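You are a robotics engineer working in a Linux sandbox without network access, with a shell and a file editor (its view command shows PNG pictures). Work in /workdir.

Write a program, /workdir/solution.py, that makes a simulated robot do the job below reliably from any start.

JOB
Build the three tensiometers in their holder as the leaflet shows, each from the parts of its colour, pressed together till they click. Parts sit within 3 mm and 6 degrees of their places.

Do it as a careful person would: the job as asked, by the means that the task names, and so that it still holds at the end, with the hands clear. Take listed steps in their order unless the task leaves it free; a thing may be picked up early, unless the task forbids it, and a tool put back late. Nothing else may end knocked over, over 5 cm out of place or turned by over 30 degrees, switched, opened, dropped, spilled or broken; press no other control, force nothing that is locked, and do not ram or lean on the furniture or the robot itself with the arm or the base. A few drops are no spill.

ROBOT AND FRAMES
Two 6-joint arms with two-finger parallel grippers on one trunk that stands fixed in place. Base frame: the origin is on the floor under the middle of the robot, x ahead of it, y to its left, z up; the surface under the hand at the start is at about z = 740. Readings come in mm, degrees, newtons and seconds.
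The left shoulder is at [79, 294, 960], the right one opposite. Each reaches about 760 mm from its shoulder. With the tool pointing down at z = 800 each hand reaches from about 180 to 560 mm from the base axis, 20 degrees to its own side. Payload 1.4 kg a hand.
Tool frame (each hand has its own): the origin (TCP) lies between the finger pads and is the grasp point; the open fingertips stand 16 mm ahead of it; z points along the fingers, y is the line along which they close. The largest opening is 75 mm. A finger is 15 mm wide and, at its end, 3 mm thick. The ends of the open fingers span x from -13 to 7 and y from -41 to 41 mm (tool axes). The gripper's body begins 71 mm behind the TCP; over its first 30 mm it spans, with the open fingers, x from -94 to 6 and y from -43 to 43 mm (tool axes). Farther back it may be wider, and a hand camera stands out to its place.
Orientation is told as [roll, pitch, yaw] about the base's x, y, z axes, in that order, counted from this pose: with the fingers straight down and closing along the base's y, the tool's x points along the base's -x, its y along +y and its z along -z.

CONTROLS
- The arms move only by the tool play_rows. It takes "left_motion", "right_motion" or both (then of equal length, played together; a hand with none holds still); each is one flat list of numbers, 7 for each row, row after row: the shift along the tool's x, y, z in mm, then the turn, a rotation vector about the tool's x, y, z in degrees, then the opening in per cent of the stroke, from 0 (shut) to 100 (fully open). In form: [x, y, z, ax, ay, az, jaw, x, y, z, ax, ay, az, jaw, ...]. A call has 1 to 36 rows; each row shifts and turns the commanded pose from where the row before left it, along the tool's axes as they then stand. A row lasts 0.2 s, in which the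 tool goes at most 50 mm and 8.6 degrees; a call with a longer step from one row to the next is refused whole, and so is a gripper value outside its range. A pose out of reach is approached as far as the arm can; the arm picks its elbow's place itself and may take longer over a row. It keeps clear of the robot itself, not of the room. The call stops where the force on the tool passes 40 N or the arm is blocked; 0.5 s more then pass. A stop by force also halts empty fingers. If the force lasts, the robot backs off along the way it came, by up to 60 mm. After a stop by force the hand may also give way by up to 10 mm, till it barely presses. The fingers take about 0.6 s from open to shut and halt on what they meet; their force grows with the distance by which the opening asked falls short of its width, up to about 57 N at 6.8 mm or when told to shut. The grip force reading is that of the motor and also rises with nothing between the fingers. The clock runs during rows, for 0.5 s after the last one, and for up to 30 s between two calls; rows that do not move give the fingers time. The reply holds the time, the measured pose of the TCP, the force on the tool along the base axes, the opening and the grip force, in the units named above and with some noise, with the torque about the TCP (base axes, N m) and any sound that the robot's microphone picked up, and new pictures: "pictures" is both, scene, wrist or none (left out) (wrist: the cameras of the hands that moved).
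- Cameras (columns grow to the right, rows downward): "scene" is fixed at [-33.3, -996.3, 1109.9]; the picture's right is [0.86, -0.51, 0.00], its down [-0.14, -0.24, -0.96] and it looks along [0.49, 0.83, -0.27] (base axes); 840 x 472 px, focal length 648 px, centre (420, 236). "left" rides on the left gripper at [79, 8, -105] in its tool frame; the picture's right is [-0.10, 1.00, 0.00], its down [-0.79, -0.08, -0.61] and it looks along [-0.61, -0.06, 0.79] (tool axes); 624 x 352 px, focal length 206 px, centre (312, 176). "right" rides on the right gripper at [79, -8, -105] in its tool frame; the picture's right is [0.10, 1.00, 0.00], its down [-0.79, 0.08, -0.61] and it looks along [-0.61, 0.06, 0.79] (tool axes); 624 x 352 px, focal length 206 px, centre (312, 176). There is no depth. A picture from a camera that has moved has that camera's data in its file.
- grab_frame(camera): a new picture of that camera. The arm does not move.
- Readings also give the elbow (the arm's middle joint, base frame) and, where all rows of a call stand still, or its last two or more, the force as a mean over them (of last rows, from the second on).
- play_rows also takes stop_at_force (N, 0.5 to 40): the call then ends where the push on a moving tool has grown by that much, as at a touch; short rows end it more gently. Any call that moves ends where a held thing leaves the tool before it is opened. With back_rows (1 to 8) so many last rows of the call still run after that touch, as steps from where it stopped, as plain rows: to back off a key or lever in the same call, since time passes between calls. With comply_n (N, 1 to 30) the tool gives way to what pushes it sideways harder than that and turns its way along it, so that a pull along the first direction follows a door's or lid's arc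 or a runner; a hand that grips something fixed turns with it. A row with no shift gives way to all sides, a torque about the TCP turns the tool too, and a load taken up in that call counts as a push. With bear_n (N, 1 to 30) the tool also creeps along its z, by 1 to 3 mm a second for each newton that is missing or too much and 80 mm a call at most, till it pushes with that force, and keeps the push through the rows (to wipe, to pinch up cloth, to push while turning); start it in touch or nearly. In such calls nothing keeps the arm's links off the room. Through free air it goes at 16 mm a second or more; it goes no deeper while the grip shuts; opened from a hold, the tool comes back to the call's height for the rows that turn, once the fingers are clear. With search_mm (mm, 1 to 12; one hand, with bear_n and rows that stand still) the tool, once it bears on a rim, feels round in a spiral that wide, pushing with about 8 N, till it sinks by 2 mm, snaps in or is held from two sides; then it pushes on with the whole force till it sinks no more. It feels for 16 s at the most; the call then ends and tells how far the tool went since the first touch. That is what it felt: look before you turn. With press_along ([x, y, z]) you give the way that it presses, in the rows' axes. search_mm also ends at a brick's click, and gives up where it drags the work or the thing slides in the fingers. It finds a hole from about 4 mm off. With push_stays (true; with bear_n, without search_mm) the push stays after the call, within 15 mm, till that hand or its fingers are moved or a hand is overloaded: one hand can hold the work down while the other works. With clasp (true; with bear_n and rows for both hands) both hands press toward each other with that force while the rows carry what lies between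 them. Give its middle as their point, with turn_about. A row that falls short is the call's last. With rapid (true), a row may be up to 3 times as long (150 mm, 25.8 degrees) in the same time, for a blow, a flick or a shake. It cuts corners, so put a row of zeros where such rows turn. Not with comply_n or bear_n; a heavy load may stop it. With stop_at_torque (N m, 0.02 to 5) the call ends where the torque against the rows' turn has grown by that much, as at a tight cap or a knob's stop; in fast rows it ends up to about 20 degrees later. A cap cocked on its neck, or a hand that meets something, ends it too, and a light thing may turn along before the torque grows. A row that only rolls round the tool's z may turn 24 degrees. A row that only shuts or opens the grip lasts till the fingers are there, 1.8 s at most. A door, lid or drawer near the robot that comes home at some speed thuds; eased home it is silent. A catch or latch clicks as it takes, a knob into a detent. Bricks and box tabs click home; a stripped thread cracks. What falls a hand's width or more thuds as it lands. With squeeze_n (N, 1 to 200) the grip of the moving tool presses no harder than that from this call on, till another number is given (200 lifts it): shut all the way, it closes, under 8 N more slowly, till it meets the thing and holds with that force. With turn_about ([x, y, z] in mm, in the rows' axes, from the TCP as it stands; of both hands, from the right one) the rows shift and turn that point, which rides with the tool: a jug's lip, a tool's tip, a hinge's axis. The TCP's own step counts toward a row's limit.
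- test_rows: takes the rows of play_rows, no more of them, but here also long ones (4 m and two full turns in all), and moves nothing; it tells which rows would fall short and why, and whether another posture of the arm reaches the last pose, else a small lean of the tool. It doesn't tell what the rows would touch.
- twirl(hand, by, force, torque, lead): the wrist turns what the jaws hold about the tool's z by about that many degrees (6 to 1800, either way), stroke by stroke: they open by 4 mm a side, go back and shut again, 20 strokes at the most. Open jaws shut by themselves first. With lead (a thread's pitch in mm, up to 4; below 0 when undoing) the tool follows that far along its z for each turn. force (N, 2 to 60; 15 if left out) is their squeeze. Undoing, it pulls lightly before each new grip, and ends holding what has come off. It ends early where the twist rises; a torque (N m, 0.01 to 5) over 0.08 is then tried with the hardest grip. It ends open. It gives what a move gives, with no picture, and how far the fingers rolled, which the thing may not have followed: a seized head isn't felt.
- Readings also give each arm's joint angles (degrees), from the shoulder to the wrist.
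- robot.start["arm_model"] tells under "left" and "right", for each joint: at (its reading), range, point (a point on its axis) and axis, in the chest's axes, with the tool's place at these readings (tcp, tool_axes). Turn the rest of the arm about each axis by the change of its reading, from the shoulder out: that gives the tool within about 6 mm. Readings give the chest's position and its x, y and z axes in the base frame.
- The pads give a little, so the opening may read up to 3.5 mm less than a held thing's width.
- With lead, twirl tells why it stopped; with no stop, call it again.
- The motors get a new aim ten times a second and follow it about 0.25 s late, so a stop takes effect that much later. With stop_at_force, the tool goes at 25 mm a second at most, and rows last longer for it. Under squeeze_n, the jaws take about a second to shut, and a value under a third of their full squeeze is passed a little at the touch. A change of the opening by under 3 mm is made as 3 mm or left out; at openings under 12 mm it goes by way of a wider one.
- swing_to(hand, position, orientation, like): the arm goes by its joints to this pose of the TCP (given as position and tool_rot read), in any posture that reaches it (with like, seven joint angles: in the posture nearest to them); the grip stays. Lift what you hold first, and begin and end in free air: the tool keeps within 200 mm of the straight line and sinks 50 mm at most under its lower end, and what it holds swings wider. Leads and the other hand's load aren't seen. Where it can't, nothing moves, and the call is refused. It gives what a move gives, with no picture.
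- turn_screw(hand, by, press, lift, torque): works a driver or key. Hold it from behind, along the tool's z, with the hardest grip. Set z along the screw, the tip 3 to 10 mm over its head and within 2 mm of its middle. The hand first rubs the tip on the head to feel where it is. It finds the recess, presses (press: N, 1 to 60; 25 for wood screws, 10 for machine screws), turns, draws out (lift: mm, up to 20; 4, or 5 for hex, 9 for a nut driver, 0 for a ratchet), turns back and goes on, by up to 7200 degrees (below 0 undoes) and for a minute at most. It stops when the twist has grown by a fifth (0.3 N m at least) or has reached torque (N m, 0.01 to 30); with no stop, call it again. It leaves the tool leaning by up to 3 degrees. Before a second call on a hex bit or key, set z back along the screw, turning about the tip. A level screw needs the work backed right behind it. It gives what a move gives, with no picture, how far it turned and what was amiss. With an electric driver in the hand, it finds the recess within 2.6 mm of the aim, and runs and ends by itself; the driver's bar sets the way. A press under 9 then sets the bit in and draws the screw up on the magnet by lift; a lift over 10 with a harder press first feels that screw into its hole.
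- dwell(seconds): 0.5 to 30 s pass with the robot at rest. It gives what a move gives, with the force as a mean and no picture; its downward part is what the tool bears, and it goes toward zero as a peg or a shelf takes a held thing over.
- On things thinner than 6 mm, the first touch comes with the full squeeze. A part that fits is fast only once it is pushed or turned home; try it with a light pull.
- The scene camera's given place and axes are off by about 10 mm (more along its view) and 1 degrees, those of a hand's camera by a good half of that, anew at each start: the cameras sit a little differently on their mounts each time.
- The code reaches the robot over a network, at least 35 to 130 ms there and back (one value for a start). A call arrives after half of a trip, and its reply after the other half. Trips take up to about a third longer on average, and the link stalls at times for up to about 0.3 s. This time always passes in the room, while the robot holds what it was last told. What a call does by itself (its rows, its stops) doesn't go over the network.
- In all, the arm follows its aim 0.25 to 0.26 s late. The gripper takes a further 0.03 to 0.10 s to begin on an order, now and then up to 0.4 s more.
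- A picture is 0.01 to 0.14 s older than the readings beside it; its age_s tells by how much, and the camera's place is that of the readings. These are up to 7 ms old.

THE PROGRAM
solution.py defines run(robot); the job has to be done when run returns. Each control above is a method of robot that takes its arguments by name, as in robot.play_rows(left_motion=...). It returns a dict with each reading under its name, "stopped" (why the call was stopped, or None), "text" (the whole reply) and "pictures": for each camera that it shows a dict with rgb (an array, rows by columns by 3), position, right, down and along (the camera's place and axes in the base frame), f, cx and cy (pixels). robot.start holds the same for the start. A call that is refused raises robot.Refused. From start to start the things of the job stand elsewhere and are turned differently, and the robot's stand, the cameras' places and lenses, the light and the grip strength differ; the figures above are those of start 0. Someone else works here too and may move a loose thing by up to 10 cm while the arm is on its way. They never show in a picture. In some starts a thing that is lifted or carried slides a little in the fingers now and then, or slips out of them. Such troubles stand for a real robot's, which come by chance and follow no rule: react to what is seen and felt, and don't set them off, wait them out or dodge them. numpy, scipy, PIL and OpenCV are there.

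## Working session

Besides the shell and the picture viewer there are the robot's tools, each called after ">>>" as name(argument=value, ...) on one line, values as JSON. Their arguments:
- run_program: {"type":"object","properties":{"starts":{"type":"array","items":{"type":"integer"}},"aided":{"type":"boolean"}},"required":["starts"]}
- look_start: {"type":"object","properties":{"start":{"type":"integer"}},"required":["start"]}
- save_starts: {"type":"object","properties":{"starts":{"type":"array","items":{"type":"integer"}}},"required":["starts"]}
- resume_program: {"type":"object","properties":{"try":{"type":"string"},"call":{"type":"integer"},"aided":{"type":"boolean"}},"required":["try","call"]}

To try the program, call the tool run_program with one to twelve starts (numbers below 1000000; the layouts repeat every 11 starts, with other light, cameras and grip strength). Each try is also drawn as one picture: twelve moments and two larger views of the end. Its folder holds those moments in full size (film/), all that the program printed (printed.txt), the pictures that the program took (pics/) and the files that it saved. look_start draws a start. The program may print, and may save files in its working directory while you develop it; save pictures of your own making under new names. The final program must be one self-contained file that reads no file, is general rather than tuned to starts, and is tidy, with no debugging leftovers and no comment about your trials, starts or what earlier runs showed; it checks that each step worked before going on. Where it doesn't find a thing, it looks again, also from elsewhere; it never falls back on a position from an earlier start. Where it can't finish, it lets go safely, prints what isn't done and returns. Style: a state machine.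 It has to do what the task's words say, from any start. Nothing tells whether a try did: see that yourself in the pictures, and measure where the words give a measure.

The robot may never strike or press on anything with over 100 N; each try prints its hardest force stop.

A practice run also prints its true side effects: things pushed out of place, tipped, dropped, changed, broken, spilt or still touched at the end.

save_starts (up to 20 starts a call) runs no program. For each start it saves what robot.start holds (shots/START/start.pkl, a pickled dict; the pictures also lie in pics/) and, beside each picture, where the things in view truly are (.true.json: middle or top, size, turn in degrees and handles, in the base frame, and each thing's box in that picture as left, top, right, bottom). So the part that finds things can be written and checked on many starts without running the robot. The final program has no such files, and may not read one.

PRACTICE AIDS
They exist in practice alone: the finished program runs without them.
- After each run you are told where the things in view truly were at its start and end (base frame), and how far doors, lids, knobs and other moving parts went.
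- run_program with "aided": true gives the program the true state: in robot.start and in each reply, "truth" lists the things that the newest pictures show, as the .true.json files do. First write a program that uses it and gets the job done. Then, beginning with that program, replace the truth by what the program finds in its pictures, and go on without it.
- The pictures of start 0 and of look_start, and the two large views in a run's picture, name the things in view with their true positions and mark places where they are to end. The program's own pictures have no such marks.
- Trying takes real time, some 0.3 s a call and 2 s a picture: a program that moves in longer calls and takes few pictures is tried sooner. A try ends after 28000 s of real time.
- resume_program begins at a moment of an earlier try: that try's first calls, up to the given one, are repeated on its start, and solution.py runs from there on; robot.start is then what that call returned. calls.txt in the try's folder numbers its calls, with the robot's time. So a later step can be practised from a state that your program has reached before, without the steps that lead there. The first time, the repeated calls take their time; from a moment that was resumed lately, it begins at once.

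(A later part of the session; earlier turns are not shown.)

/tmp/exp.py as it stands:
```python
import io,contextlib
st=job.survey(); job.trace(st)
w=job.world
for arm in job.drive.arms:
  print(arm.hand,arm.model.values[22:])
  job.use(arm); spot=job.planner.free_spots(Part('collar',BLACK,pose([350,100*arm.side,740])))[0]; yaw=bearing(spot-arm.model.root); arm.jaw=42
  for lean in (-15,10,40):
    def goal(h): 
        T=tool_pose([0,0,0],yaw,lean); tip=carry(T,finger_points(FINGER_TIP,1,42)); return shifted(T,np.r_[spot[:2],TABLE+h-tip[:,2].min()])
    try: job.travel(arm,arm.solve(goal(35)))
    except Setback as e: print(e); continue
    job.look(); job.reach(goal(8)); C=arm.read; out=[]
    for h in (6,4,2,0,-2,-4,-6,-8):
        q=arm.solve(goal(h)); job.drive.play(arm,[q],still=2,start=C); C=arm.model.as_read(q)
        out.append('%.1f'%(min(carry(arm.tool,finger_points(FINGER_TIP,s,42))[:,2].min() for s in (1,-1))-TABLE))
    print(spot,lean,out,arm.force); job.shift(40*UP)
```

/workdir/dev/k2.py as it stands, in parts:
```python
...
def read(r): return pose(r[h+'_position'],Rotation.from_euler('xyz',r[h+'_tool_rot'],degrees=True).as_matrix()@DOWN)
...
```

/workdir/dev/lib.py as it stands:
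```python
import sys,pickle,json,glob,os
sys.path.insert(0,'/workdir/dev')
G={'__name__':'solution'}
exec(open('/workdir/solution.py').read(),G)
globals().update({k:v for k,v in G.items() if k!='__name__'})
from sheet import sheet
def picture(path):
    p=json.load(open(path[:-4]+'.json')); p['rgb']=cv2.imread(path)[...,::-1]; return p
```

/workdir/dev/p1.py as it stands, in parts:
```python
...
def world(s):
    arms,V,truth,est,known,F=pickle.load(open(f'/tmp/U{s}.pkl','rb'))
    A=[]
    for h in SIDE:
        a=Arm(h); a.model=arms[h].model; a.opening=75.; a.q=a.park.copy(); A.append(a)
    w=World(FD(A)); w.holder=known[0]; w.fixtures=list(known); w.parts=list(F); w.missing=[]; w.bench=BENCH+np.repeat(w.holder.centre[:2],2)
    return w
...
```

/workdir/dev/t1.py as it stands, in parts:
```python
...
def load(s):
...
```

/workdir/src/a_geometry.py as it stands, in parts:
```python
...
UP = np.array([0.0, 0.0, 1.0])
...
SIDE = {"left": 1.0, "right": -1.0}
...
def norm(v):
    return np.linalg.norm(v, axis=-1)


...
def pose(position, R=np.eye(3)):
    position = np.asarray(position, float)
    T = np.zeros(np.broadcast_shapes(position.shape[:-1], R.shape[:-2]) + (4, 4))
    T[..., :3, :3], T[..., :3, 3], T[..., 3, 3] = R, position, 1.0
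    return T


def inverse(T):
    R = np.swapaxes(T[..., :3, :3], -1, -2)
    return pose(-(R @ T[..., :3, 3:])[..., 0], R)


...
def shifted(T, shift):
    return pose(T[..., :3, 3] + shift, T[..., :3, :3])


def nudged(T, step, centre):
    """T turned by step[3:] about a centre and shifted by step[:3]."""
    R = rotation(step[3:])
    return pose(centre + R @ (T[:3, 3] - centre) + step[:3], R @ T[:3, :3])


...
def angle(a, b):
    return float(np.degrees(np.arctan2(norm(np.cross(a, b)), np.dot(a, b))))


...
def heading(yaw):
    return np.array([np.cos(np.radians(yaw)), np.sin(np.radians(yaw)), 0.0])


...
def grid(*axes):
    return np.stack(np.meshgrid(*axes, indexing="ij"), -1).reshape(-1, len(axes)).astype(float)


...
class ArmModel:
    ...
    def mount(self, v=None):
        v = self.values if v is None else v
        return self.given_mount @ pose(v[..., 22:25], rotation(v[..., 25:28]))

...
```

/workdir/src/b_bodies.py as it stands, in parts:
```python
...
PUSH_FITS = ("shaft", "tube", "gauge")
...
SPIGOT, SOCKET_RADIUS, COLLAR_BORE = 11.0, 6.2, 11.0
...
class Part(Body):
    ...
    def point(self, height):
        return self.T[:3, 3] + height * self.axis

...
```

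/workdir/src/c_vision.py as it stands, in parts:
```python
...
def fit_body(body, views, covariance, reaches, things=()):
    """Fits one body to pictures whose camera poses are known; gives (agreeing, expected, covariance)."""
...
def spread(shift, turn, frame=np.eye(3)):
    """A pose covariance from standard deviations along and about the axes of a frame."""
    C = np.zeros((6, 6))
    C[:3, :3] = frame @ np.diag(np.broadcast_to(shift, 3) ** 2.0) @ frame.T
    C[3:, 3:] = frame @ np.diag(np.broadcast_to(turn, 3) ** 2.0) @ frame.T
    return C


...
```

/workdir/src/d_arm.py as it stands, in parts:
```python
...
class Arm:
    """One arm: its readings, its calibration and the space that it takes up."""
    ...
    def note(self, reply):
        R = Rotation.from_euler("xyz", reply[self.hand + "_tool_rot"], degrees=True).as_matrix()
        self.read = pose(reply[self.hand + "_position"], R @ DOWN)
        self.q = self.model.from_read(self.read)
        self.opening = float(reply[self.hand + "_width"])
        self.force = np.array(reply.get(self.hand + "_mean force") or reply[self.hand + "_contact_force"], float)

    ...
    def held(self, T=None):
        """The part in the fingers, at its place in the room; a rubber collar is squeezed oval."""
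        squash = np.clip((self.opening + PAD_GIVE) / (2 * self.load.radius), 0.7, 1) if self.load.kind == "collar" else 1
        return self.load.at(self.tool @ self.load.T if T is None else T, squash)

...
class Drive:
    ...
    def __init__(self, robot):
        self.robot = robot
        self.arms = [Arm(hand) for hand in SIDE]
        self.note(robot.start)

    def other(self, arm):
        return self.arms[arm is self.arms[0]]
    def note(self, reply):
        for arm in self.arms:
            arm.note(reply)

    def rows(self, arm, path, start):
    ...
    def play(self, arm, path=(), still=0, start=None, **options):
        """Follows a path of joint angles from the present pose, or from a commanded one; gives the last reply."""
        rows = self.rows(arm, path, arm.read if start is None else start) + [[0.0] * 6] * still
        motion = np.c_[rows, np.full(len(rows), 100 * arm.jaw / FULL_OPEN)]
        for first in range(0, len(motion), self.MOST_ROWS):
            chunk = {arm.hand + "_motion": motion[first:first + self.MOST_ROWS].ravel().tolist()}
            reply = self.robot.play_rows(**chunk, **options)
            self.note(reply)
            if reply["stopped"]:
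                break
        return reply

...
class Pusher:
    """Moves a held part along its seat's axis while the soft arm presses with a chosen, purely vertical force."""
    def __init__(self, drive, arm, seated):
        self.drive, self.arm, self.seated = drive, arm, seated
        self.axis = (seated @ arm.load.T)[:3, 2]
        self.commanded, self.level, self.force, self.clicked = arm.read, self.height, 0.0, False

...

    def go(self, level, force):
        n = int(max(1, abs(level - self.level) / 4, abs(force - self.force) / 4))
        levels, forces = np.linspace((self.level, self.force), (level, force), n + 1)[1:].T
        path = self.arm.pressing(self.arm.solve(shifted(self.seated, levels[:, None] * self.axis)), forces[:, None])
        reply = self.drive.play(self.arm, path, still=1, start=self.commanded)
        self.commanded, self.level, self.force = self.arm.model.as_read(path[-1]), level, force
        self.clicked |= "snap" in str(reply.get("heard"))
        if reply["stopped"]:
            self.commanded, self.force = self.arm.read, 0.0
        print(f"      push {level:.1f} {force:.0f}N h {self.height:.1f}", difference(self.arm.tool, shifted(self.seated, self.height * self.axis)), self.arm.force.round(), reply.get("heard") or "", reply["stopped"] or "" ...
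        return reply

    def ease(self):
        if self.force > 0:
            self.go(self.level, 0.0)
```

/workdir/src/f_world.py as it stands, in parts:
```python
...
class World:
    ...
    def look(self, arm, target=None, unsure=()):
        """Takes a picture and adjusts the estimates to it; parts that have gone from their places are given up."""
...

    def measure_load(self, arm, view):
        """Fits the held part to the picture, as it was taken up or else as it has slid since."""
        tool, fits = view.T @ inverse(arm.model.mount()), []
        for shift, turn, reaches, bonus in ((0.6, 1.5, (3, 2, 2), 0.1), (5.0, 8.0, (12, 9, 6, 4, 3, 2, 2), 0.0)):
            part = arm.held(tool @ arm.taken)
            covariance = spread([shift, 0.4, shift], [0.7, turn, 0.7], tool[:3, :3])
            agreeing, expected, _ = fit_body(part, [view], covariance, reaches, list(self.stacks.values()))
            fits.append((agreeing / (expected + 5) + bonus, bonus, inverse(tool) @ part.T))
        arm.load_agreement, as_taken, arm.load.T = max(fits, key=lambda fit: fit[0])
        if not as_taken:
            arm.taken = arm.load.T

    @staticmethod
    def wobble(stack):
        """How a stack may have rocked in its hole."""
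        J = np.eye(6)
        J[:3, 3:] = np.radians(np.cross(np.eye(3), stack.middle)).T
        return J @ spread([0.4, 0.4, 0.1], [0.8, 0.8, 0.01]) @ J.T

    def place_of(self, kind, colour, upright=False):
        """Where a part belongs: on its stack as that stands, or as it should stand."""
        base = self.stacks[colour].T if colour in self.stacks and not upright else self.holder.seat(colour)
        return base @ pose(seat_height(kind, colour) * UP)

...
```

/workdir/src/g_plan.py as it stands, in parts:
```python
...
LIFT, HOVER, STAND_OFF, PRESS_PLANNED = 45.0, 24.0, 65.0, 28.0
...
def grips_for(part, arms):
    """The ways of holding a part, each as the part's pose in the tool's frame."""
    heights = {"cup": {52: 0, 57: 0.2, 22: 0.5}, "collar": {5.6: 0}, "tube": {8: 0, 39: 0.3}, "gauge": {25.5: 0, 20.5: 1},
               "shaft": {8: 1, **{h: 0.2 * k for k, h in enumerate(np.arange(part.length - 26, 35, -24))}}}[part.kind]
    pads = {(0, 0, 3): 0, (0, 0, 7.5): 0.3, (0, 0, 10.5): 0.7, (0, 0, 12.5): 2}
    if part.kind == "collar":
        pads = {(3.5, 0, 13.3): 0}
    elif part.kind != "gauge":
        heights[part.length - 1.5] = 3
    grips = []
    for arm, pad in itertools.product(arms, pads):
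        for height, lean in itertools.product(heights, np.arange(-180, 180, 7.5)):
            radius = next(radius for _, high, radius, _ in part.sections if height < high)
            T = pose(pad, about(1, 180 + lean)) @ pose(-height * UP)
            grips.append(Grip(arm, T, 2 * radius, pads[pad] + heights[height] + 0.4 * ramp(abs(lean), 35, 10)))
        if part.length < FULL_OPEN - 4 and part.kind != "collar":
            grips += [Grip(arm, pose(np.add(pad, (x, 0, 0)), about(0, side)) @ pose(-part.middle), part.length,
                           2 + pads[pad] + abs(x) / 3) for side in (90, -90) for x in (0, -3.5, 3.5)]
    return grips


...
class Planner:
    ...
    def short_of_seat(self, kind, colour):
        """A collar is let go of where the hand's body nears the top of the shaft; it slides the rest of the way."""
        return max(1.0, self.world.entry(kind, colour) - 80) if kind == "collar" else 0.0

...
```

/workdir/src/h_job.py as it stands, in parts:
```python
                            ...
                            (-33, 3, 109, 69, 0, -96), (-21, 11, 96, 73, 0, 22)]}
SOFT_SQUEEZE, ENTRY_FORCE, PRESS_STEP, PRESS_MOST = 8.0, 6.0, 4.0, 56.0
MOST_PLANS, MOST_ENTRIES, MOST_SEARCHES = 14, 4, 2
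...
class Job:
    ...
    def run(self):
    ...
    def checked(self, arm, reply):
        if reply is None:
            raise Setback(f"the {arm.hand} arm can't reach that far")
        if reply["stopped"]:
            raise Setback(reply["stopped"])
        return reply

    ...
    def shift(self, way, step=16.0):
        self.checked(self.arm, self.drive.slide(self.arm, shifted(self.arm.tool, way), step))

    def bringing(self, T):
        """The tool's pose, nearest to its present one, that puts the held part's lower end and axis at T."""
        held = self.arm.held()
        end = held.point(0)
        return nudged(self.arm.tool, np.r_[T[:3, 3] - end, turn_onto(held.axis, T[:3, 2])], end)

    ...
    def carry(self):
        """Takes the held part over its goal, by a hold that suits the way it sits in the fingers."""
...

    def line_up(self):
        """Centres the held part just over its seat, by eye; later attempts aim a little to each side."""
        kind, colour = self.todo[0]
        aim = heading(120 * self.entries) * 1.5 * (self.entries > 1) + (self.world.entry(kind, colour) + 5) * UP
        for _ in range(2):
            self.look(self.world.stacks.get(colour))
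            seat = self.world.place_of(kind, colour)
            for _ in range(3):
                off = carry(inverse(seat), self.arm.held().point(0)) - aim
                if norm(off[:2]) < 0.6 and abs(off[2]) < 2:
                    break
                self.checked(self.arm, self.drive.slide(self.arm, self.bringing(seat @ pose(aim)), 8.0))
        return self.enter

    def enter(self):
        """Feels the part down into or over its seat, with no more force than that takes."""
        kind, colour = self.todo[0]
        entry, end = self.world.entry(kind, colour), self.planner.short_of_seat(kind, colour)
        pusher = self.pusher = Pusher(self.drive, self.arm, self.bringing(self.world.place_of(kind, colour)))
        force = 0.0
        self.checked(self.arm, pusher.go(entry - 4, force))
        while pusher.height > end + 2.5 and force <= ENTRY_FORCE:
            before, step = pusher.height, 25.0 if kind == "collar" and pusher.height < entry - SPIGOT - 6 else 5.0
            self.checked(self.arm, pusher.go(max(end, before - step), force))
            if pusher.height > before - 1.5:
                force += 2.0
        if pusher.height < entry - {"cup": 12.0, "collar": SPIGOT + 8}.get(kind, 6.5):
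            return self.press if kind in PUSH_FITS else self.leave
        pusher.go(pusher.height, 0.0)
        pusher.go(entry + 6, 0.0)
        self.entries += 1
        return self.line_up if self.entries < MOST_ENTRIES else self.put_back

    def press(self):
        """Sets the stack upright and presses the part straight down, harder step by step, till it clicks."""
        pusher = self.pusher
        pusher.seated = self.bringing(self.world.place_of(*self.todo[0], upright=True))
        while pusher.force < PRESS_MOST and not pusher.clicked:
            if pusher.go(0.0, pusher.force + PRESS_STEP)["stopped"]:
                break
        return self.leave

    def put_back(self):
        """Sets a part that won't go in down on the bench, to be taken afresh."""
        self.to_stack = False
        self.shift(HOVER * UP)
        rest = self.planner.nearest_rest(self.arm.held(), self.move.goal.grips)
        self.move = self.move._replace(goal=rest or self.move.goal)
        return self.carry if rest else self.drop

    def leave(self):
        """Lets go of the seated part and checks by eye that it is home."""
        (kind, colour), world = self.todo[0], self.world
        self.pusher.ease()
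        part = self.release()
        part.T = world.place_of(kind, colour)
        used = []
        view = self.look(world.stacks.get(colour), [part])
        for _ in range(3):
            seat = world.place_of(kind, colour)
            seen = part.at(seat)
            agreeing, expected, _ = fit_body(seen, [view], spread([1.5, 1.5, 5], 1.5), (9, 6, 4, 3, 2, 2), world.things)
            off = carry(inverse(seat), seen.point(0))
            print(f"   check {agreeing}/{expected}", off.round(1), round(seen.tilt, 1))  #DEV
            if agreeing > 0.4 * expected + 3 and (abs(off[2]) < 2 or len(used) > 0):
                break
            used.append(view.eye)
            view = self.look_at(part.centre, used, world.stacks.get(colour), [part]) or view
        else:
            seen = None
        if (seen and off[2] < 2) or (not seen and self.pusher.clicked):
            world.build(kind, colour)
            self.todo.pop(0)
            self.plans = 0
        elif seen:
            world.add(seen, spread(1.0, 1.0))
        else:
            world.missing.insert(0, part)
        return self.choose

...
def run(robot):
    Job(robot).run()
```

```bash
cd /workdir && rm /tmp/exp.py
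python - <<'E'
s=open('src/g_plan.py').read()
s=s.replace("pads = {(3.5, 0, 13.3): 0}","pads = {(0.5, 0, 12.3): 0.3, (2.2, 0, 13.2): 0, (3.5, 0, 13.6): 0.4}")
s=s.replace('"collar": {5.6: 0}','"collar": {5.7: 0}')
open('src/g_plan.py','w').write(s)

s=open('src/f_world.py').read()
a=s.index("    def measure_load"); b=s.index("    @staticmethod\n    def wobble")
s=s[:a]+'''    def measure_load(self, arm, view):
        """Fits the held part to the picture: as it was taken up, else as it may have slid or swung since."""
        tool = view.T @ inverse(arm.model.mount())

        def fit(T, shift, turn, reaches):
            part = arm.held(tool @ T)
            covariance = spread([shift, 0.4, shift], [0.7, turn, 0.7], tool[:3, :3])
            agreeing, expected, _ = fit_body(part, [view], covariance, reaches, list(self.stacks.values()))
            return agreeing / (expected + 5), inverse(tool) @ part.T

        steady = fit(arm.taken, 0.6, 1.5, (3, 2, 2))
        moved = [fit(arm.taken, 5.0, 8.0, (12, 9, 6, 4, 3, 2, 2))]
        if max(steady[0], moved[0][0]) < 0.6:
            moved += [fit(nudged(arm.taken, np.r_[slide * arm.taken[:3, 2], 0, turn, 0], 8 * UP), 5.0, 8.0, (9, 6, 4, 3, 2, 2))
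                      for slide, turn in grid([-12, 0, 12], np.arange(-75, 76, 15))]
        best = max(moved, key=lambda found: found[0])
        arm.load_agreement, arm.load.T = steady
        if best[0] > max(steady[0] + 0.1, 0.5):
            arm.load_agreement, arm.load.T = best
            arm.taken = arm.load.T

'''+s[b:]
open('src/f_world.py','w').write(s)

s=open('src/d_arm.py').read()
s=s.replace("""        self.arms = [Arm(hand) for hand in SIDE]
        self.note(robot.start)
""","""        self.arms = [Arm(hand) for hand in SIDE]
        self.clicked = False
        self.note(robot.start)
""")
s=s.replace("""        for arm in self.arms:
            arm.note(reply)
""","""        self.clicked |= "snap" in str(reply.get("heard"))
        for arm in self.arms:
            arm.note(reply)
""")
s=s.replace("self.commanded, self.level, self.force, self.clicked = arm.read, self.height, 0.0, False","self.commanded, self.level, self.force = arm.read, self.height, 0.0")
s=s.replace("""        self.clicked |= "snap" in str(reply.get("heard"))
        if reply["stopped"]:""","""        if reply["stopped"]:""")
open('src/d_arm.py','w').write(s)

s=open('src/h_job.py').read()
s=s.replace("SOFT_SQUEEZE, ENTRY_FORCE, PRESS_STEP, PRESS_MOST = 8.0,","""PECKS = np.array([(0, 0), (1.4, 0), (-1.4, 0), (0, 0.9), (0, -0.9), (2.8, 0), (-2.8, 0),
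                  (1.4, 0.9), (-1.4, -0.9), (1.4, -0.9), (-1.4, 0.9), (4.0, 0), (-4.0, 0)])
SOFT_SQUEEZE, ENTRY_FORCE, PRESS_STEP, PRESS_MOST = 5.0,""")
a=s.index("    def line_up"); b=s.index("    def put_back")
s=s[:a]+'''    def line_up(self):
        """Centres the held part just over its seat, by eye; later attempts aim a little to each side."""
        kind, colour = self.todo[0]
        aim = heading(120 * self.entries) * 1.5 * (self.entries > 1) + (self.world.entry(kind, colour) + 5) * UP
        for _ in range(2):
            self.look(self.world.stacks.get(colour))
            seat = self.world.place_of(kind, colour)
            if angle(self.arm.held().axis, seat[:3, 2]) > 8:
                return self.try_again
            for _ in range(3):
                off = carry(inverse(seat), self.arm.held().point(0)) - aim
                if norm(off[:2]) < 0.6 and abs(off[2]) < 2:
                    break
                self.checked(self.arm, self.drive.slide(self.arm, self.bringing(seat @ pose(aim)), 8.0))
        self.drive.clicked = False
        return self.thread if kind == "collar" else self.enter

    def try_again(self):
        """Lifts a part that has swung in the fingers clear of its seat, to bring it up afresh."""
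        self.entries += 1
        self.shift(HOVER * UP)
        return self.carry if self.entries < MOST_ENTRIES else self.put_back

    def thread(self):
        """Sets a collar lightly on the shaft's shoulder, at one spot after another, till it slides over."""
        arm, (kind, colour) = self.arm, self.todo[0]
        entry, seated = self.world.entry(kind, colour), self.bringing(self.world.place_of(kind, colour))
        shoulder, across = entry - SPIGOT, arm.tool[:3, 1]
        for offset in PECKS @ [np.cross(across, UP), across]:
            pusher = self.pusher = Pusher(self.drive, arm, shifted(seated, offset))
            for level in (shoulder + 3, shoulder - 6.5):
                self.checked(arm, pusher.go(level))
            if pusher.height < shoulder - 4:
                self.look(self.world.stacks[colour])
                off = inverse(self.world.place_of(kind, colour)) @ arm.held().T
                if norm(off[:2, 3]) > 5 or off[2, 3] > shoulder - 1 or angle(off[:3, 2], UP) > 12:
                    break
                pusher = self.pusher = Pusher(self.drive, arm, shifted(arm.tool, -pusher.height * pusher.axis))
                while pusher.level > self.planner.short_of_seat(kind, colour) and pusher.height < pusher.level + 4:
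                    self.checked(arm, pusher.go(max(pusher.level - 25, self.planner.short_of_seat(kind, colour))))
                return self.leave
            self.checked(arm, pusher.go(shoulder + 3))
        self.checked(arm, pusher.go(entry + 6))
        return self.try_again

    def enter(self):
        """Feels the part down into its seat, with no more force than that takes."""
        kind, colour = self.todo[0]
        entry, force = self.world.entry(kind, colour), 0.0
        pusher = self.pusher = Pusher(self.drive, self.arm, self.bringing(self.world.place_of(kind, colour)))
        self.checked(self.arm, pusher.go(entry - 4))
        while pusher.height > 2.5 and force <= ENTRY_FORCE:
            before = pusher.height
            self.checked(self.arm, pusher.go(max(0.0, before - 5), force))
            if pusher.height > before - 1.5:
                force += 2.0
        if pusher.height < entry - (6.5 if kind in PUSH_FITS else 12.0):
            return self.press if kind in PUSH_FITS else self.leave
        pusher.go(pusher.height)
        pusher.go(entry + 6)
        self.entries += 1
        return self.line_up if self.entries < MOST_ENTRIES else self.put_back

    def press(self):
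        """Sets the stack upright and presses the part straight down, harder step by step, till it clicks."""
        pusher = self.pusher
        pusher.seated = self.bringing(self.world.place_of(*self.todo[0], upright=True))
        while pusher.force < PRESS_MOST and not self.drive.clicked:
            if pusher.go(0.0, pusher.force + PRESS_STEP)["stopped"]:
                break
        return self.leave

'''+s[b:]
s=s.replace("""            if agreeing > 0.4 * expected + 3 and (abs(off[2]) < 2 or len(used) > 0):""","""            if agreeing > 0.4 * expected + 3 and (abs(off[2]) < 3 or len(used) > 0):""")
s=s.replace("""        if (seen and off[2] < 2) or (not seen and self.pusher.clicked):""","""        if (self.drive.clicked and not (seen and off[2] > 6)) or (seen and off[2] < 3 and (kind not in PUSH_FITS or self.plans > 2)):""")
open('src/h_job.py','w').write(s)
s=open('src/d_arm.py').read()
s=s.replace("def go(self, level, force):","def go(self, level, force=0.0):").replace("self.go(self.level, 0.0)","self.go(self.level)")
open('src/d_arm.py','w').write(s)
E
cat > dev/rep.sh <<'E'
#!/bin/bash
# compact report of a run
grep -v -E '^      push|^   look|^   check|^mount' $1/printed.txt | python3 -c "
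import sys,re
out=''
for l in sys.stdin:
    l=l.rstrip(); m=re.match(r'\[(\d+) (\d+)s r(\d+)\] (\w+) ?(.*)',l)
    if not m: out+='\n  !! '+l[:170]+'\n'; continue
    n=m[4]
    if n=='approach': out+='\n[%s r%s] %s:'%(m[1],m[3],re.sub(r'\s+',' ',m[5]).replace('.]',']').replace('. ',' '))
    elif n in('choose','grasp'): pass
    elif n=='carry': out+=' '+m[5].replace(' ','')
    else: out+=' '+n+(m[5] if n=='search' else '')
print(re.sub(r'\n+','\n',out).replace(' line_up enter press leave',' OK').replace(' line_up enter leave',' OK').replace(' line_up thread leave',' OK'))
"
E
chmod +x dev/rep.sh; python build.py dev
```

```text
2284 lines
```

>>> run_program(starts=[3,0,1])

```text
start 3: the program ran to its end; ended at 1765 s after 815 calls; force stops 0; side effects: none; picture: runs/024_start3/film.png
truly, at the start (base frame, mm): ceramic cup middle [345.0, 353.0, 778.0], turned 119.0 degrees; drip collar middle [324.0, 111.0, 746.0], turned -93.0 degrees; ceramic cup middle [484.0, 236.0, 790.0], turned 36.0 degrees; drip collar middle [364.0, -73.0, 746.0], turned -48.0 degrees; ceramic cup middle [473.0, -153.0, 790.0], turned -166.0 degrees; drip collar middle [410.0, -274.0, 746.0], turned 68.0 degrees; shaft middle [423.0, -23.0, 751.0], turned 155.0 degrees; sight tube middle [314.0, -366.0, 753.0], turned -142.0 degrees; vacuum gauge middle [352.0, -170.0, 757.0], turned 142.0 degrees; shaft middle [536.0, 251.0, 807.0], turned -87.0 degrees; sight tube middle [302.0, -442.0, 753.0], turned -150.0 degrees; vacuum gauge middle [572.0, -344.0, 757.0], turned -161.0 degrees; shaft middle [531.0, 333.0, 827.0], turned -87.0 degrees; sight tube middle [593.0, -193.0, 753.0], turned 101.0 degrees; vacuum gauge middle [437.0, -406.0, 769.0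], turned 143.0 degrees; cup rack middle [491.0, 249.0, 757.0], turned -87.0 degrees
truly, at the end (base frame, mm): ceramic cup middle [515.0, -15.0, 790.0], turned 78.0 degrees; drip collar middle [515.0, -110.0, 842.0], turned -108.0 degrees; ceramic cup middle [515.0, -110.0, 790.0], turned -2.0 degrees; drip collar middle [515.0, -15.0, 842.0], turned -78.0 degrees; ceramic cup middle [515.0, -205.0, 790.0], turned -173.0 degrees; drip collar middle [515.0, -109.0, 854.0], turned 88.0 degrees; shaft middle [515.0, -15.0, 853.0], turned 158.0 degrees; sight tube middle [515.0, -15.0, 906.0], turned -150.0 degrees; vacuum gauge middle [515.0, -15.0, 942.0], turned 172.0 degrees; shaft middle [515.0, -110.0, 873.0], turned -154.0 degrees; sight tube middle [515.0, -110.0, 946.0], turned -163.0 degrees; vacuum gauge middle [515.0, -110.0, 982.0], turned -140.0 degrees; shaft middle [515.0, -205.0, 893.0], turned -149.0 degrees; sight tube middle [593.0, -193.0, 753.0], turned 101.0 degrees; vacuum gauge middle [437.0, -406.0, 769.0], turned 143.0 degrees; cup rack middle [491.0, 249.0, 757.0], turned -87.0 degrees
ush 0.0 0N h 1.1 [-0.7  1.   0.   0.6  0.1  0.3] [-6.  3. -4.]  
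   look 237 target [ 79 108] c [512.7 -14.3 842.8] t0.2
   check 52/65 [-0.1  1.1  0.2] 3.6
[764 1683s r1523] choose 
[764 1683s r1523] approach orange gauge at [ 571. -342.  758.] t1 right lean 30 h22 cost 1.2 open 62 -> STACK
   look 238 target [54 77] c [ 571.4 -341.8  757.8] t1.4
   look 239 target [54 85] c [ 571.7 -341.9  757.8] t1.6
[772 1697s r1532] grasp 
   look 240 load 0.65 d [ 0.9 -0.4 -0.1  1.7] lean 32
[775 1701s r1537] carry w 46.8
[776 1705s r1540] line_up 
   look 241 target [111 128] c [ 512.9 -108.7  862.8] t0.3 load 0.60 d [ 0.7 -0.4 -0.   1.2] lean 31
   look 242 target [120 140] c [ 512.8 -108.7  862.8] t0.4 load 0.66 d [ 0.8 -0.4 -0.   1.2] lean 31
[783 1712s r1548] enter 
      push 6.5 0N h 6.8 [-0.7  0.2  0.  -0.1  0.3 -0.1] [5. 2. 0.]  
      push 1.8 0N h 3.1 [ 0.2 -0.1  0.   0.1  0.1 -0.1] [1. 0. 2.]  
      push 0.0 0N h 3.5 [ 2.5  0.7 -0.   0.4 -0.5 -0. ] [6. 3. 4.]  
      push 0.0 2N h 2.6 [ 1.  -0.3 -0.  -0.2 -0.1 -0.1] [-6. -2. -0.]  
      push 0.0 4N h 2.0 [-0.8  0.1  0.  -0.1  0.1 -0. ] [-3. -1.  3.]  
[788 1717s r1556] press 
      push 0.0 8N h 1.1 [-1.6 -0.7  0.  -0.2  0.7 -0.1] [-2. -1.  8.]  
      push 0.0 12N h 0.5 [-3.1 -0.9  0.1 -0.2  1.  -0.1] [ 2.  0. 12.]  
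      push 0.0 16N h -0.5 [-3.8 -1.7  0.1 -0.3  1.  -0.1] [ 2.  1. 16.]  
      push 0.0 20N h -1.8 [-5.  -1.3  0.1 -0.6  1.3 -0.2] [ 1.  0. 18.]  
      push 0.0 24N h -3.5 [-6.  -3.1  0.1 -0.8  1.8 -0.2] [ 0. -0. 18.]  
      push 0.0 28N h -4.7 [-6.7 -3.5  0.2 -0.9  2.2 -0.1] [ 0.  0. 22.]  
      push 0.0 32N h -7.4 [-7.2 -3.   0.2 -1.   2.7 -0.1] [ 1.  1. 24.] snap 
[795 1724s r1567] leave 
      push 0.0 0N h 1.4 [-3.  -0.6  0.1  0.1  0.7 -0.2] [-4. -0.  0.]  
   look 243 target [ 84 106] c [ 512.9 -108.5  862.8] t0.6
   check 51/67 [-0.4  0.   1.1] 1.5
[799 1730s r1576] choose 
[799 1730s r1576] inspect 
   look 244 target [ 81 126] c [513.9 -12.9 854.2] t1.6
   look 245 target [ 93 140] c [514.  -15.6 854.2] t1.5
green [  3.9  -3.2 203.9]
   look 246 target [105 140] c [ 513.3 -109.2  874.3] t0.5
   look 247 target [ 94 120] c [ 513.9 -108.6  874.2] t0.9
orange [  2.3   0.4 244. ]
   look 248 target [43 58] c [ 514.1 -203.7  859.7] t0.1
   look 249 target [40 52] c [ 514.3 -202.5  859.7] t0.4
blue [ -0.1   2.  215.1]
[814 1761s r1595] finish 
not done: the blue tensiometer's collar
not done: the blue tensiometer's tube
not done: the blue tensiometer's gauge
END real 1597 calls 815

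start 0: the program ran to its end; ended at 876 s after 580 calls; force stops 0; side effects: none; picture: runs/024_start0/film.png
truly, at the start (base frame, mm): ceramic cup middle [363.0, 219.0, 778.0], turned -122.0 degrees; drip collar middle [601.0, 85.0, 746.0], turned -52.0 degrees; ceramic cup middle [307.0, -184.0, 778.0], turned 151.0 degrees; drip collar middle [587.0, -34.0, 746.0], turned 60.0 degrees; ceramic cup middle [432.0, 0.0, 778.0], turned -153.0 degrees; drip collar middle [599.0, -125.0, 746.0], turned -23.0 degrees; shaft middle [395.0, 75.0, 751.0], turned 113.0 degrees; sight tube middle [509.0, -596.0, 753.0], turned -67.0 degrees; vacuum gauge middle [613.0, -453.0, 769.0], turned 40.0 degrees; shaft middle [505.0, 205.0, 807.0], turned -90.0 degrees; sight tube middle [423.0, -154.0, 753.0], turned 43.0 degrees; vacuum gauge middle [341.0, -510.0, 757.0], turned 70.0 degrees; shaft middle [505.0, 287.0, 827.0], turned -90.0 degrees; sight tube middle [334.0, -304.0, 753.0], turned -86.0 degrees; vacuum gauge middle [413.0, -230.0, 757.0], turned -9.0 degrees; cup rack middle [460.0, 205.0, 757.0], turned -90.0 degrees
truly, at the end (base frame, mm): ceramic cup middle [515.0, -15.0, 790.0], turned -153.0 degrees; drip collar middle [514.0, -111.0, 842.0], turned -54.0 degrees; ceramic cup middle [515.0, -110.0, 790.0], turned 178.0 degrees; drip collar middle [514.0, -205.0, 842.0], turned 45.0 degrees; ceramic cup middle [515.0, -205.0, 790.0], turned -154.0 degrees; drip collar middle [599.0, -125.0, 746.0], turned -23.0 degrees; shaft middle [386.0, 74.0, 752.0], turned 104.0 degrees; sight tube middle [509.0, -596.0, 753.0], turned -67.0 degrees; vacuum gauge middle [613.0, -453.0, 769.0], turned 40.0 degrees; shaft middle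 [514.0, -110.0, 873.0], turned -122.0 degrees; sight tube middle [513.0, -110.0, 946.0], turned -159.0 degrees; vacuum gauge middle [512.0, -111.0, 982.0], turned 130.0 degrees; shaft middle [512.0, -205.0, 893.0], turned -131.0 degrees; sight tube middle [510.0, -206.0, 986.0], turned -168.0 degrees; vacuum gauge middle [509.0, -206.0, 1022.0], turned -9.0 degrees; cup rack middle [460.0, 205.0, 757.0], turned -90.0 degrees
 -0.7  0.  -0.3  0.4 -0.2] [-3. -1.  8.]  
      push 0.0 14N h -1.0 [-2.1 -0.9  0.  -0.5  0.5 -0.2] [ 0.  0. 13.]  
      push 0.0 18N h -3.3 [-5.  -3.2  0.1 -0.6  1.2 -0.2] [-3. -1. 15.] snap 
[529 791s r797] leave 
      push 0.0 0N h 0.6 [-2.4 -0.2  0.  -0.2  0.4 -0.1] [-4. -2. -0.]  
   look 91 target [ 97 109] c [ 515.8 -114.3  862.7] t0.2
   check 52/63 [ 0.2 -0.   0.5] 1.1
[533 797s r803] choose 
[533 797s r803] approach blue gauge at [ 415. -233.  758.] t1 right lean 30 h22 cost 1.2 open 62 -> STACK
   look 92 target [65 73] c [ 415.1 -232.9  758. ] t0.8
   look 93 target [60 86] c [ 415.2 -232.9  758. ] t0.8
[541 808s r811] grasp 
   look 94 load 0.67 d [1.4 0.1 0.1 1.7] lean 31
[544 812s r815] carry w 46.9
[545 816s r819] line_up 
   look 95 target [ 93 111] c [ 517.4 -208.3  882.6] t0.0 load 0.58 d [ 1.4  0.1 -0.1  2.2] lean 32
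   look 96 target [105 122] c [ 517.6 -208.1  882.6] t0.1 load 0.61 d [ 0.  0.  0. -0.] lean 34
[550 821s r825] enter 
      push 6.5 0N h 6.0 [ 0.2 -0.8  0.  -0.2  0.3 -0.1] [4. 1. 2.]  
      push 1.0 0N h 4.3 [ 2.1 -0.1 -0.  -0.  -0.6 -0.1] [4. 0. 3.]  
      push 0.0 0N h 4.3 [ 2.5  0.3 -0.  -0.  -0.8 -0. ] [6. 1. 5.]  
      push 0.0 2N h 3.4 [ 1.8 -0.7 -0.  -0.  -0.6 -0.1] [2. 1. 6.]  
      push 0.0 4N h 1.7 [-0.9 -0.9  0.  -0.2  0.1 -0.1] [-4. -1.  3.]  
[555 826s r832] press 
      push 0.0 8N h 0.5 [-1.8 -2.5  0.  -0.2  0.7 -0. ] [-6. -1.  4.]  
      push 0.0 12N h -0.1 [-2.4 -2.5  0.  -0.3  0.8 -0. ] [ 1.  0. 12.]  
      push 0.0 16N h -1.5 [-3.7 -2.3  0.1 -0.4  1.3 -0. ] [ 2.  0. 14.]  
      push 0.0 20N h -3.2 [-8.8 -1.9  0.1 -0.2  2.3  0.2] [-1.  0. 18.] snap 
[559 830s r838] leave 
      push 0.0 0N h 1.2 [-5.5 -0.6  0.1 -0.   1.4  0.2] [-4. -0. -1.]  
   look 97 target [75 93] c [ 515.  -208.8  882.6] t1.1
   check 58/65 [-0.7 -0.2  1.7] 0.4
[563 836s r844] choose 
[563 836s r844] inspect 
   look 98 target [46 50] c [517.7 -18.4 790. ] t0.4
   look 99 target [43 46] c [517.7 -18.6 790. ] t0.5
green [-0.6 -0.2 75.6]
   look 100 target [138 210] c [ 514.8 -114.2  874.5] t1.2
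   look 101 target [ 98 143] c [ 517.3 -114.8  874.6] t0.7
orange [ -0.5  -2.9 244.2]
   look 102 target [144 212] c [ 512.  -206.4  894.4] t2.2
   look 103 target [ 94 133] c [ 515.1 -209.   894.5] t0.8
blue [ -3.9  -1.6 284. ]
[579 873s r869] finish 
not done: the green tensiometer's shaft
not done: the green tensiometer's collar
not done: the green tensiometer's tube
not done: the green tensiometer's gauge
END real 870 calls 580

start 1: the program ran to its end; ended at 937 s after 506 calls; force stops 0; side effects: none; picture: runs/024_start1/film.png
truly, at the start (base frame, mm): ceramic cup middle [487.0, 44.0, 778.0], turned 62.0 degrees; drip collar middle [301.0, 23.0, 746.0], turned 11.0 degrees; ceramic cup middle [550.0, 353.0, 778.0], turned -140.0 degrees; drip collar middle [578.0, -290.0, 746.0], turned -93.0 degrees; ceramic cup middle [335.0, 32.0, 778.0], turned 125.0 degrees; drip collar middle [393.0, -143.0, 746.0], turned -31.0 degrees; shaft middle [444.0, -136.0, 751.0], turned -173.0 degrees; sight tube middle [575.0, -485.0, 753.0], turned 102.0 degrees; vacuum gauge middle [357.0, -571.0, 757.0], turned -76.0 degrees; shaft middle [535.0, 193.0, 807.0], turned -97.0 degrees; sight tube middle [410.0, -246.0, 753.0], turned 31.0 degrees; vacuum gauge middle [569.0, -197.0, 757.0], turned 155.0 degrees; shaft middle [545.0, 274.0, 827.0], turned -97.0 degrees; sight tube middle [358.0, -364.0, 753.0], turned -112.0 degrees; vacuum gauge middle [283.0, -340.0, 757.0], turned -113.0 degrees; cup rack middle [491.0, 199.0, 757.0], turned -97.0 degrees
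truly, at the end (base frame, mm): ceramic cup middle [487.0, 44.0, 778.0], turned 62.0 degrees; drip collar middle [516.0, -204.0, 842.0], turned -24.0 degrees; drip collar middle [578.0, -290.0, 746.0], turned -93.0 degrees; ceramic cup middle [515.0, -205.0, 790.0], turned 116.0 degrees; drip collar middle [393.0, -143.0, 746.0], turned -31.0 degrees; shaft middle [444.0, -136.0, 751.0], turned -173.0 degrees; sight tube middle [575.0, -485.0, 753.0], turned 102.0 degrees; vacuum gauge middle [357.0, -571.0, 757.0], turned -76.0 degrees; shaft middle [535.0, 193.0, 807.0], turned -97.0 degrees; sight tube middle [410.0, -246.0, 753.0], turned 31.0 degrees; vacuum gauge middle [569.0, -197.0, 757.0], turned 155.0 degrees; shaft middle [516.0, -205.0, 893.0], turned -119.0 degrees; sight tube middle [516.0, -205.0, 986.0], turned -170.0 degrees; vacuum gauge middle [283.0, -340.0, 757.0], turned -113.0 degrees; peg board middle [460.0, -425.0, 750.0], turned -90.0 degrees; cup rack middle [491.0, 199.0, 757.0], turned -97.0 degrees
 STACK
   look 108 target [47 60] c [ 278.1 -344.6  756.1] t2.4
setback: the right hand is held up 14 mm short
[461 867s r848] recover 
   look 109
[464 871s r851] choose 
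[464 871s r851] approach blue gauge at [ 278. -345.  756.] t2 right lean 30 h22 cost 1.3 open 62 -> STACK
   look 110 target [46 59] c [ 278.1 -344.7  756.2] t2.5
setback: the right hand is held up 15 mm short
[467 875s r854] recover 
   look 111
[470 879s r857] choose 
[470 879s r857] approach blue gauge at [ 278. -345.  756.] t2 right lean 30 h22 cost 1.3 open 62 -> STACK
   look 112 target [48 60] c [ 277.9 -344.7  756.2] t2.5
setback: the right hand is held up 13 mm short
[473 883s r860] recover 
   look 113
[476 887s r863] choose 
[476 887s r863] approach blue gauge at [ 278. -345.  756.] t2 right lean 30 h22 cost 1.3 open 62 -> STACK
   look 114 target [48 60] c [ 277.8 -344.5  756.3] t2.4
setback: the right hand is held up 14 mm short
[479 891s r866] recover 
   look 115
[482 895s r869] choose 
[482 895s r869] approach blue gauge at [ 278. -344.  756.] t2 right lean 30 h22 cost 1.5 open 62 -> STACK
   look 116 target [44 60] c [ 277.7 -344.5  756.5] t2.3
setback: the right hand is held up 15 mm short
[485 899s r872] recover 
   look 117
[488 903s r875] choose 
[488 903s r875] approach blue gauge at [ 278. -344.  756.] t2 right lean 30 h22 cost 1.4 open 62 -> STACK
   look 118 target [48 60] c [ 277.6 -344.5  756.5] t2.3
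setback: the right hand is held up 14 mm short
[491 907s r877] recover 
   look 119
[494 912s r880] choose 
[494 912s r880] approach blue gauge at [ 277. -344.  757.] t2 right lean 30 h22 cost 1.4 open 62 -> STACK
   look 120 target [47 59] c [ 277.3 -344.6  756.5] t2.5
setback: the right hand is held up 11 mm short
[497 916s r883] recover 
   look 121
[500 920s r886] choose 
[500 920s r886] abandon 
[500 920s r886] choose 
[500 920s r886] inspect 
   look 122 target [124 153] c [ 510.6 -210.7  881.8] t0.6
   look 123 target [79 87] c [ 512.3 -211.   881.9] t0.4
blue [  3.   -0.7 259.7]
[505 933s r894] finish 
not done: the green tensiometer's cup
not done: the green tensiometer's shaft
not done: the green tensiometer's collar
not done: the green tensiometer's tube
not done: the green tensiometer's gauge
not done: the orange tensiometer's cup
not done: the orange tensiometer's shaft
not done: the orange tensiometer's collar
not done: the orange tensiometer's tube
not done: the orange tensiometer's gauge
not done: the blue tensiometer's gauge
END real 897 calls 506
```

```bash
cd /workdir; for s in 3 0 1; do echo "== $s"; dev/rep.sh runs/024_start$s | grep -v 'not done' | cut -c1-230 | awk '!seen[substr($0,index($0,"]"))]++' | head -48; done
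```

```text
== 3
 survey
[32 r87] green cup at [340 353 778] t0 left lean 38 h49 cost 0.4 open 38 -> STACK: w23.0 OK
[62 r136] orange cup at [480 237 790] t0 right lean 52 h50 cost 0.3 open 38 -> STACK: w22.8 OK
[88 r177] blue cup at [ 471 -152 790] t0 right lean 45 h49 cost 0.3 open 38 -> STACK: w22.9 OK
[115 r210] green shaft at [420 -23 751] t94 right lean 90 h44 cost 3.4 open 34 -> STACK: w18.7 OK
[144 r250] orange shaft at [532 252 807] t0 left lean 38 h81 cost 1.4 open 34 -> STACK: w19.0 OK
[176 r292] blue shaft at [526 334 827] t0 left lean 60 h122 cost 2.3 open 34 -> STACK: w18.9 OK
[205 r335] blue shaft at [ 514 -204 894] t1 right lean 15 h120 cost 0.8 open 34 -> STACK: w19.0 OK
[234 r371] drip collar at [362 -73 745] t0 right lean 22 h12 cost 0.7 open 56 -> STACK: w38.8 OK
[258 r407] drip collar at [321 111 745] t0 left lean 45 h13 cost 0.8 open 56 -> STACK: w40.5 line_up thread try_again w41.2 OK search['drip collar'] search['drip collar']
[390 r671] drip collar at [ 409 -274 745] t0 right lean 38 h13 cost 0.8 open 56 -> STACK: w40.3 OK
[413 r708] drip collar at [ 439 -388 762] t82 right lean -90 h2 cost 2.9 open 49 -> [355 -73 762] t90: search['drip collar'] search['drip collar']
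[467 r854] drip collar at [608 40 767] t95 right lean -53 h8 cost 0.8 open 56 -> [340 -58 762] t90: search['drip collar']
[469 r858] drip collar at [619 -56 763] t103 left lean -45 h9 cost 1.2 open 49 -> [340 -58 762] t90: search['drip collar'] search['drip collar']
[523 r1001] drip collar at [593 -48 761] t90 right lean -53 h7 cost 2.3 open 49 -> [355 77 762] t90: search['drip collar']
[527 r1011] drip collar at [ 593 -252 767] t94 right lean 105 h6 cost 1.2 open 56 -> [ 340 -538 762] t90: search['drip collar'] search['drip collar'] abandon
[581 r1141] green tube at [ 313 -366 752] t90 right lean 68 h39 cost 4.0 open 40 -> STACK: w25.0 OK
[612 r1185] orange tube at [ 303 -443 752] t89 right lean 60 h39 cost 3.8 open 40 -> STACK: w25.0 OK search['drip collar'] search['drip collar']
[737 r1486] green gauge at [ 351 -170 758] t1 left lean 30 h22 cost 1.1 open 62 -> STACK: w47.0 OK
[764 r1523] orange gauge at [ 571 -342 758] t1 right lean 30 h22 cost 1.2 open 62 -> STACK: w46.8 OK inspect
  !! green [  3.9  -3.2 203.9]
 finish
  !! END real 1597 calls 815

== 0
 survey
[32 r84] drip collar at [590 -38 745] t0 right lean 30 h13 cost 1.1 open 56 -> [ 314 -603 746] t0: w39.1 set_down
[49 r121] green cup at [367 216 778] t0 right lean 60 h50 cost 0.1 open 38 -> STACK: w22.9 OK
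[74 r157] orange cup at [ 309 -187 778] t0 left lean 52 h50 cost 0.2 open 38 -> STACK: w22.8 OK
[105 r200] blue cup at [435 -3 778] t0 left lean 60 h50 cost 0.3 open 38 -> STACK: w22.9 line_up enter OK
[155 r267] green shaft at [398 72 751] t94 right lean -75 h69 cost 5.8 open 25 -> [ 314 -108 753] t93:
  !! setback: the fingers did not meet the green shaft as expected
 recover search['green shaft']
[170 r292] green shaft at [397 71 752] t93 left lean -45 h48 cost 5.0 open 27 -> [ 314 -108 753] t93: search['green shaft']
[179 r313] green shaft at [398 72 752] t93 left lean -68 h70 cost 5.5 open 25 -> [ 314 -108 753] t93:
  !! setback: stopped in row 6 (left hand): the held thing left the tool; the commanded pose is now the measured one
 recover search['green shaft'] abandon
[190 r330] orange shaft at [508 201 807] t0 left lean 38 h57 cost 1.6 open 34 -> STACK: w18.8 OK
[223 r373] blue shaft at [509 283 827] t0 left lean 60 h122 cost 2.4 open 34 -> STACK: w19.1 OK
[252 r413] drip collar at [605 81 746] t0 right lean 45 h13 cost 0.8 open 56 -> STACK: w38.5 OK
[310 r489] drip collar at [ 316 -603 745] t1 right lean 38 h13 cost 0.9 open 56 -> STACK: w39.8 line_up thread try_again w41.4 OK
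[387 r586] orange tube at [ 426 -157 753] t90 right lean 90 h8 cost 5.2 open 33 -> STACK: w25.6 set_down search['orange tube']
[405 r615] orange tube at [ 397 -103 753] t90 right lean 90 h8 cost 3.0 open 40 -> STACK: w24.8 OK
[439 r665] blue tube at [ 336 -307 752] t90 right lean 60 h8 cost 3.1 open 40 -> STACK: w25.1 OK
[471 r718] blue tube at [ 518 -208 987] t1 right lean 22 h35 cost 1.3 open 40 -> STACK: w24.9 OK
[505 r762] orange gauge at [ 342 -513 758] t0 right lean 30 h22 cost 1.1 open 62 -> STACK: w46.9 OK
[533 r803] blue gauge at [ 415 -233 758] t1 right lean 30 h22 cost 1.2 open 62 -> STACK: w46.9 OK inspect
 finish
  !! END real 870 calls 580

== 1
 survey
[32 r88] orange gauge at [ 564 -202 758] t0 right lean 30 h22 cost 0.2 open 62 -> [322 130 758] t0: search['orange gauge']
[36 r113] orange gauge at [ 564 -203 757] t0 right lean 30 h22 cost 0.3 open 62 -> [322 130 758] t0: search['orange gauge']
[48 r151] orange gauge at [ 564 -202 757] t0 right lean 30 h22 cost 0.3 open 62 -> [322 130 758] t0: search['orange gauge']
[56 r175] orange gauge at [ 563 -203 757] t0 right lean 30 h22 cost 0.3 open 62 -> [322 130 758] t0: search['orange gauge']
[64 r200] orange gauge at [ 564 -202 757] t0 right lean 30 h22 cost 0.2 open 62 -> [322 130 758] t0: search['orange gauge']
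[72 r223] orange gauge at [ 563 -203 757] t0 right lean 30 h22 cost 0.2 open 62 -> [322 130 758] t0: search['orange gauge']
[76 r235] orange gauge at [ 564 -203 757] t0 right lean 30 h22 cost 0.2 open 62 -> [322 130 758] t0: search['orange gauge']
[84 r258] orange gauge at [ 563 -203 757] t0 right lean 30 h22 cost 0.2 open 62 -> [322 130 758] t0: search['orange gauge'] abandon
[92 r282] orange gauge at [ 565 -199 753] t1 right lean 22 h22 cost 0.4 open 62 -> [322 130 758] t0: search['orange gauge']
[104 r319] orange gauge at [ 563 -203 757] t0 right lean 30 h22 cost 0.3 open 62 -> [337 -65 758] t0: search['orange gauge']
[108 r332] orange gauge at [ 564 -203 757] t0 right lean 30 h22 cost 0.2 open 62 -> [337 -65 758] t0: search['orange gauge']
[112 r344] orange gauge at [ 563 -203 757] t0 right lean 30 h22 cost 0.2 open 62 -> [337 -65 758] t0: search['orange gauge']
[116 r356] orange gauge at [ 564 -202 757] t0 right lean 30 h22 cost 0.2 open 62 -> [337 -65 758] t0: search['orange gauge']
[140 r430] orange gauge at [ 563 -203 757] t0 right lean 30 h22 cost 0.2 open 62 -> [337 -65 758] t0: search['orange gauge'] abandon
[144 r440] blue cup at [332 28 778] t0 right lean 45 h49 cost 0.3 open 38 -> STACK: w22.8 OK
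[172 r477] blue shaft at [545 269 826] t0 left lean 60 h122 cost 2.0 open 34 -> STACK: w18.8 OK
[200 r523] drip collar at [298 19 746] t0 right lean 38 h12 cost 0.4 open 56 -> STACK: search['drip collar']
[203 r530] drip collar at [278 -47 746] t0 right lean 30 h12 cost 0.8 open 56 -> STACK:
  !! setback: the fingers did not meet the drip collar as expected
 recover search['drip collar']
[216 r545] drip collar at [278 -47 746] t0 right lean 38 h13 cost 1.0 open 56 -> STACK: w38.9 line_up thread try_again w41.1 line_up thread try_again w40.9 line_up thread try_again w40.8 OK
[382 r749] blue tube at [ 353 -369 752] t90 right lean 60 h39 cost 3.7 open 40 -> STACK: w25.1 OK search['blue gauge']
[416 r802] blue gauge at [ 280 -343 750] t5 right lean 30 h22 cost 1.7 open 62 -> STACK:
  !! setback: the right hand is held up 13 mm short
 recover
[422 r810] blue gauge at [ 280 -345 754] t3 right lean 30 h22 cost 1.4 open 62 -> STACK:
  !! setback: the right hand is held up 15 mm short
[428 r815] blue gauge at [ 279 -345 755] t3 right lean 30 h22 cost 1.5 open 62 -> STACK:
[434 r821] blue gauge at [ 279 -345 755] t3 right lean 30 h22 cost 1.4 open 62 -> STACK:
  !! setback: the right hand is held up 12 mm short
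[440 r828] blue gauge at [ 278 -345 756] t3 right lean 30 h22 cost 1.3 open 62 -> STACK:
[446 r834] blue gauge at [ 278 -345 756] t3 right lean 30 h22 cost 1.4 open 62 -> STACK:
  !! setback: the right hand is held up 14 mm short
[458 r846] blue gauge at [ 278 -345 756] t2 right lean 30 h22 cost 1.4 open 62 -> STACK:
[464 r851] blue gauge at [ 278 -345 756] t2 right lean 30 h22 cost 1.3 open 62 -> STACK:
[482 r869] blue gauge at [ 278 -344 756] t2 right lean 30 h22 cost 1.5 open 62 -> STACK:
[488 r875] blue gauge at [ 278 -344 756] t2 right lean 30 h22 cost 1.4 open 62 -> STACK:
[494 r880] blue gauge at [ 277 -344 757] t2 right lean 30 h22 cost 1.4 open 62 -> STACK:
  !! setback: the right hand is held up 11 mm short
 recover abandon inspect
 finish
  !! END real 897 calls 506
```

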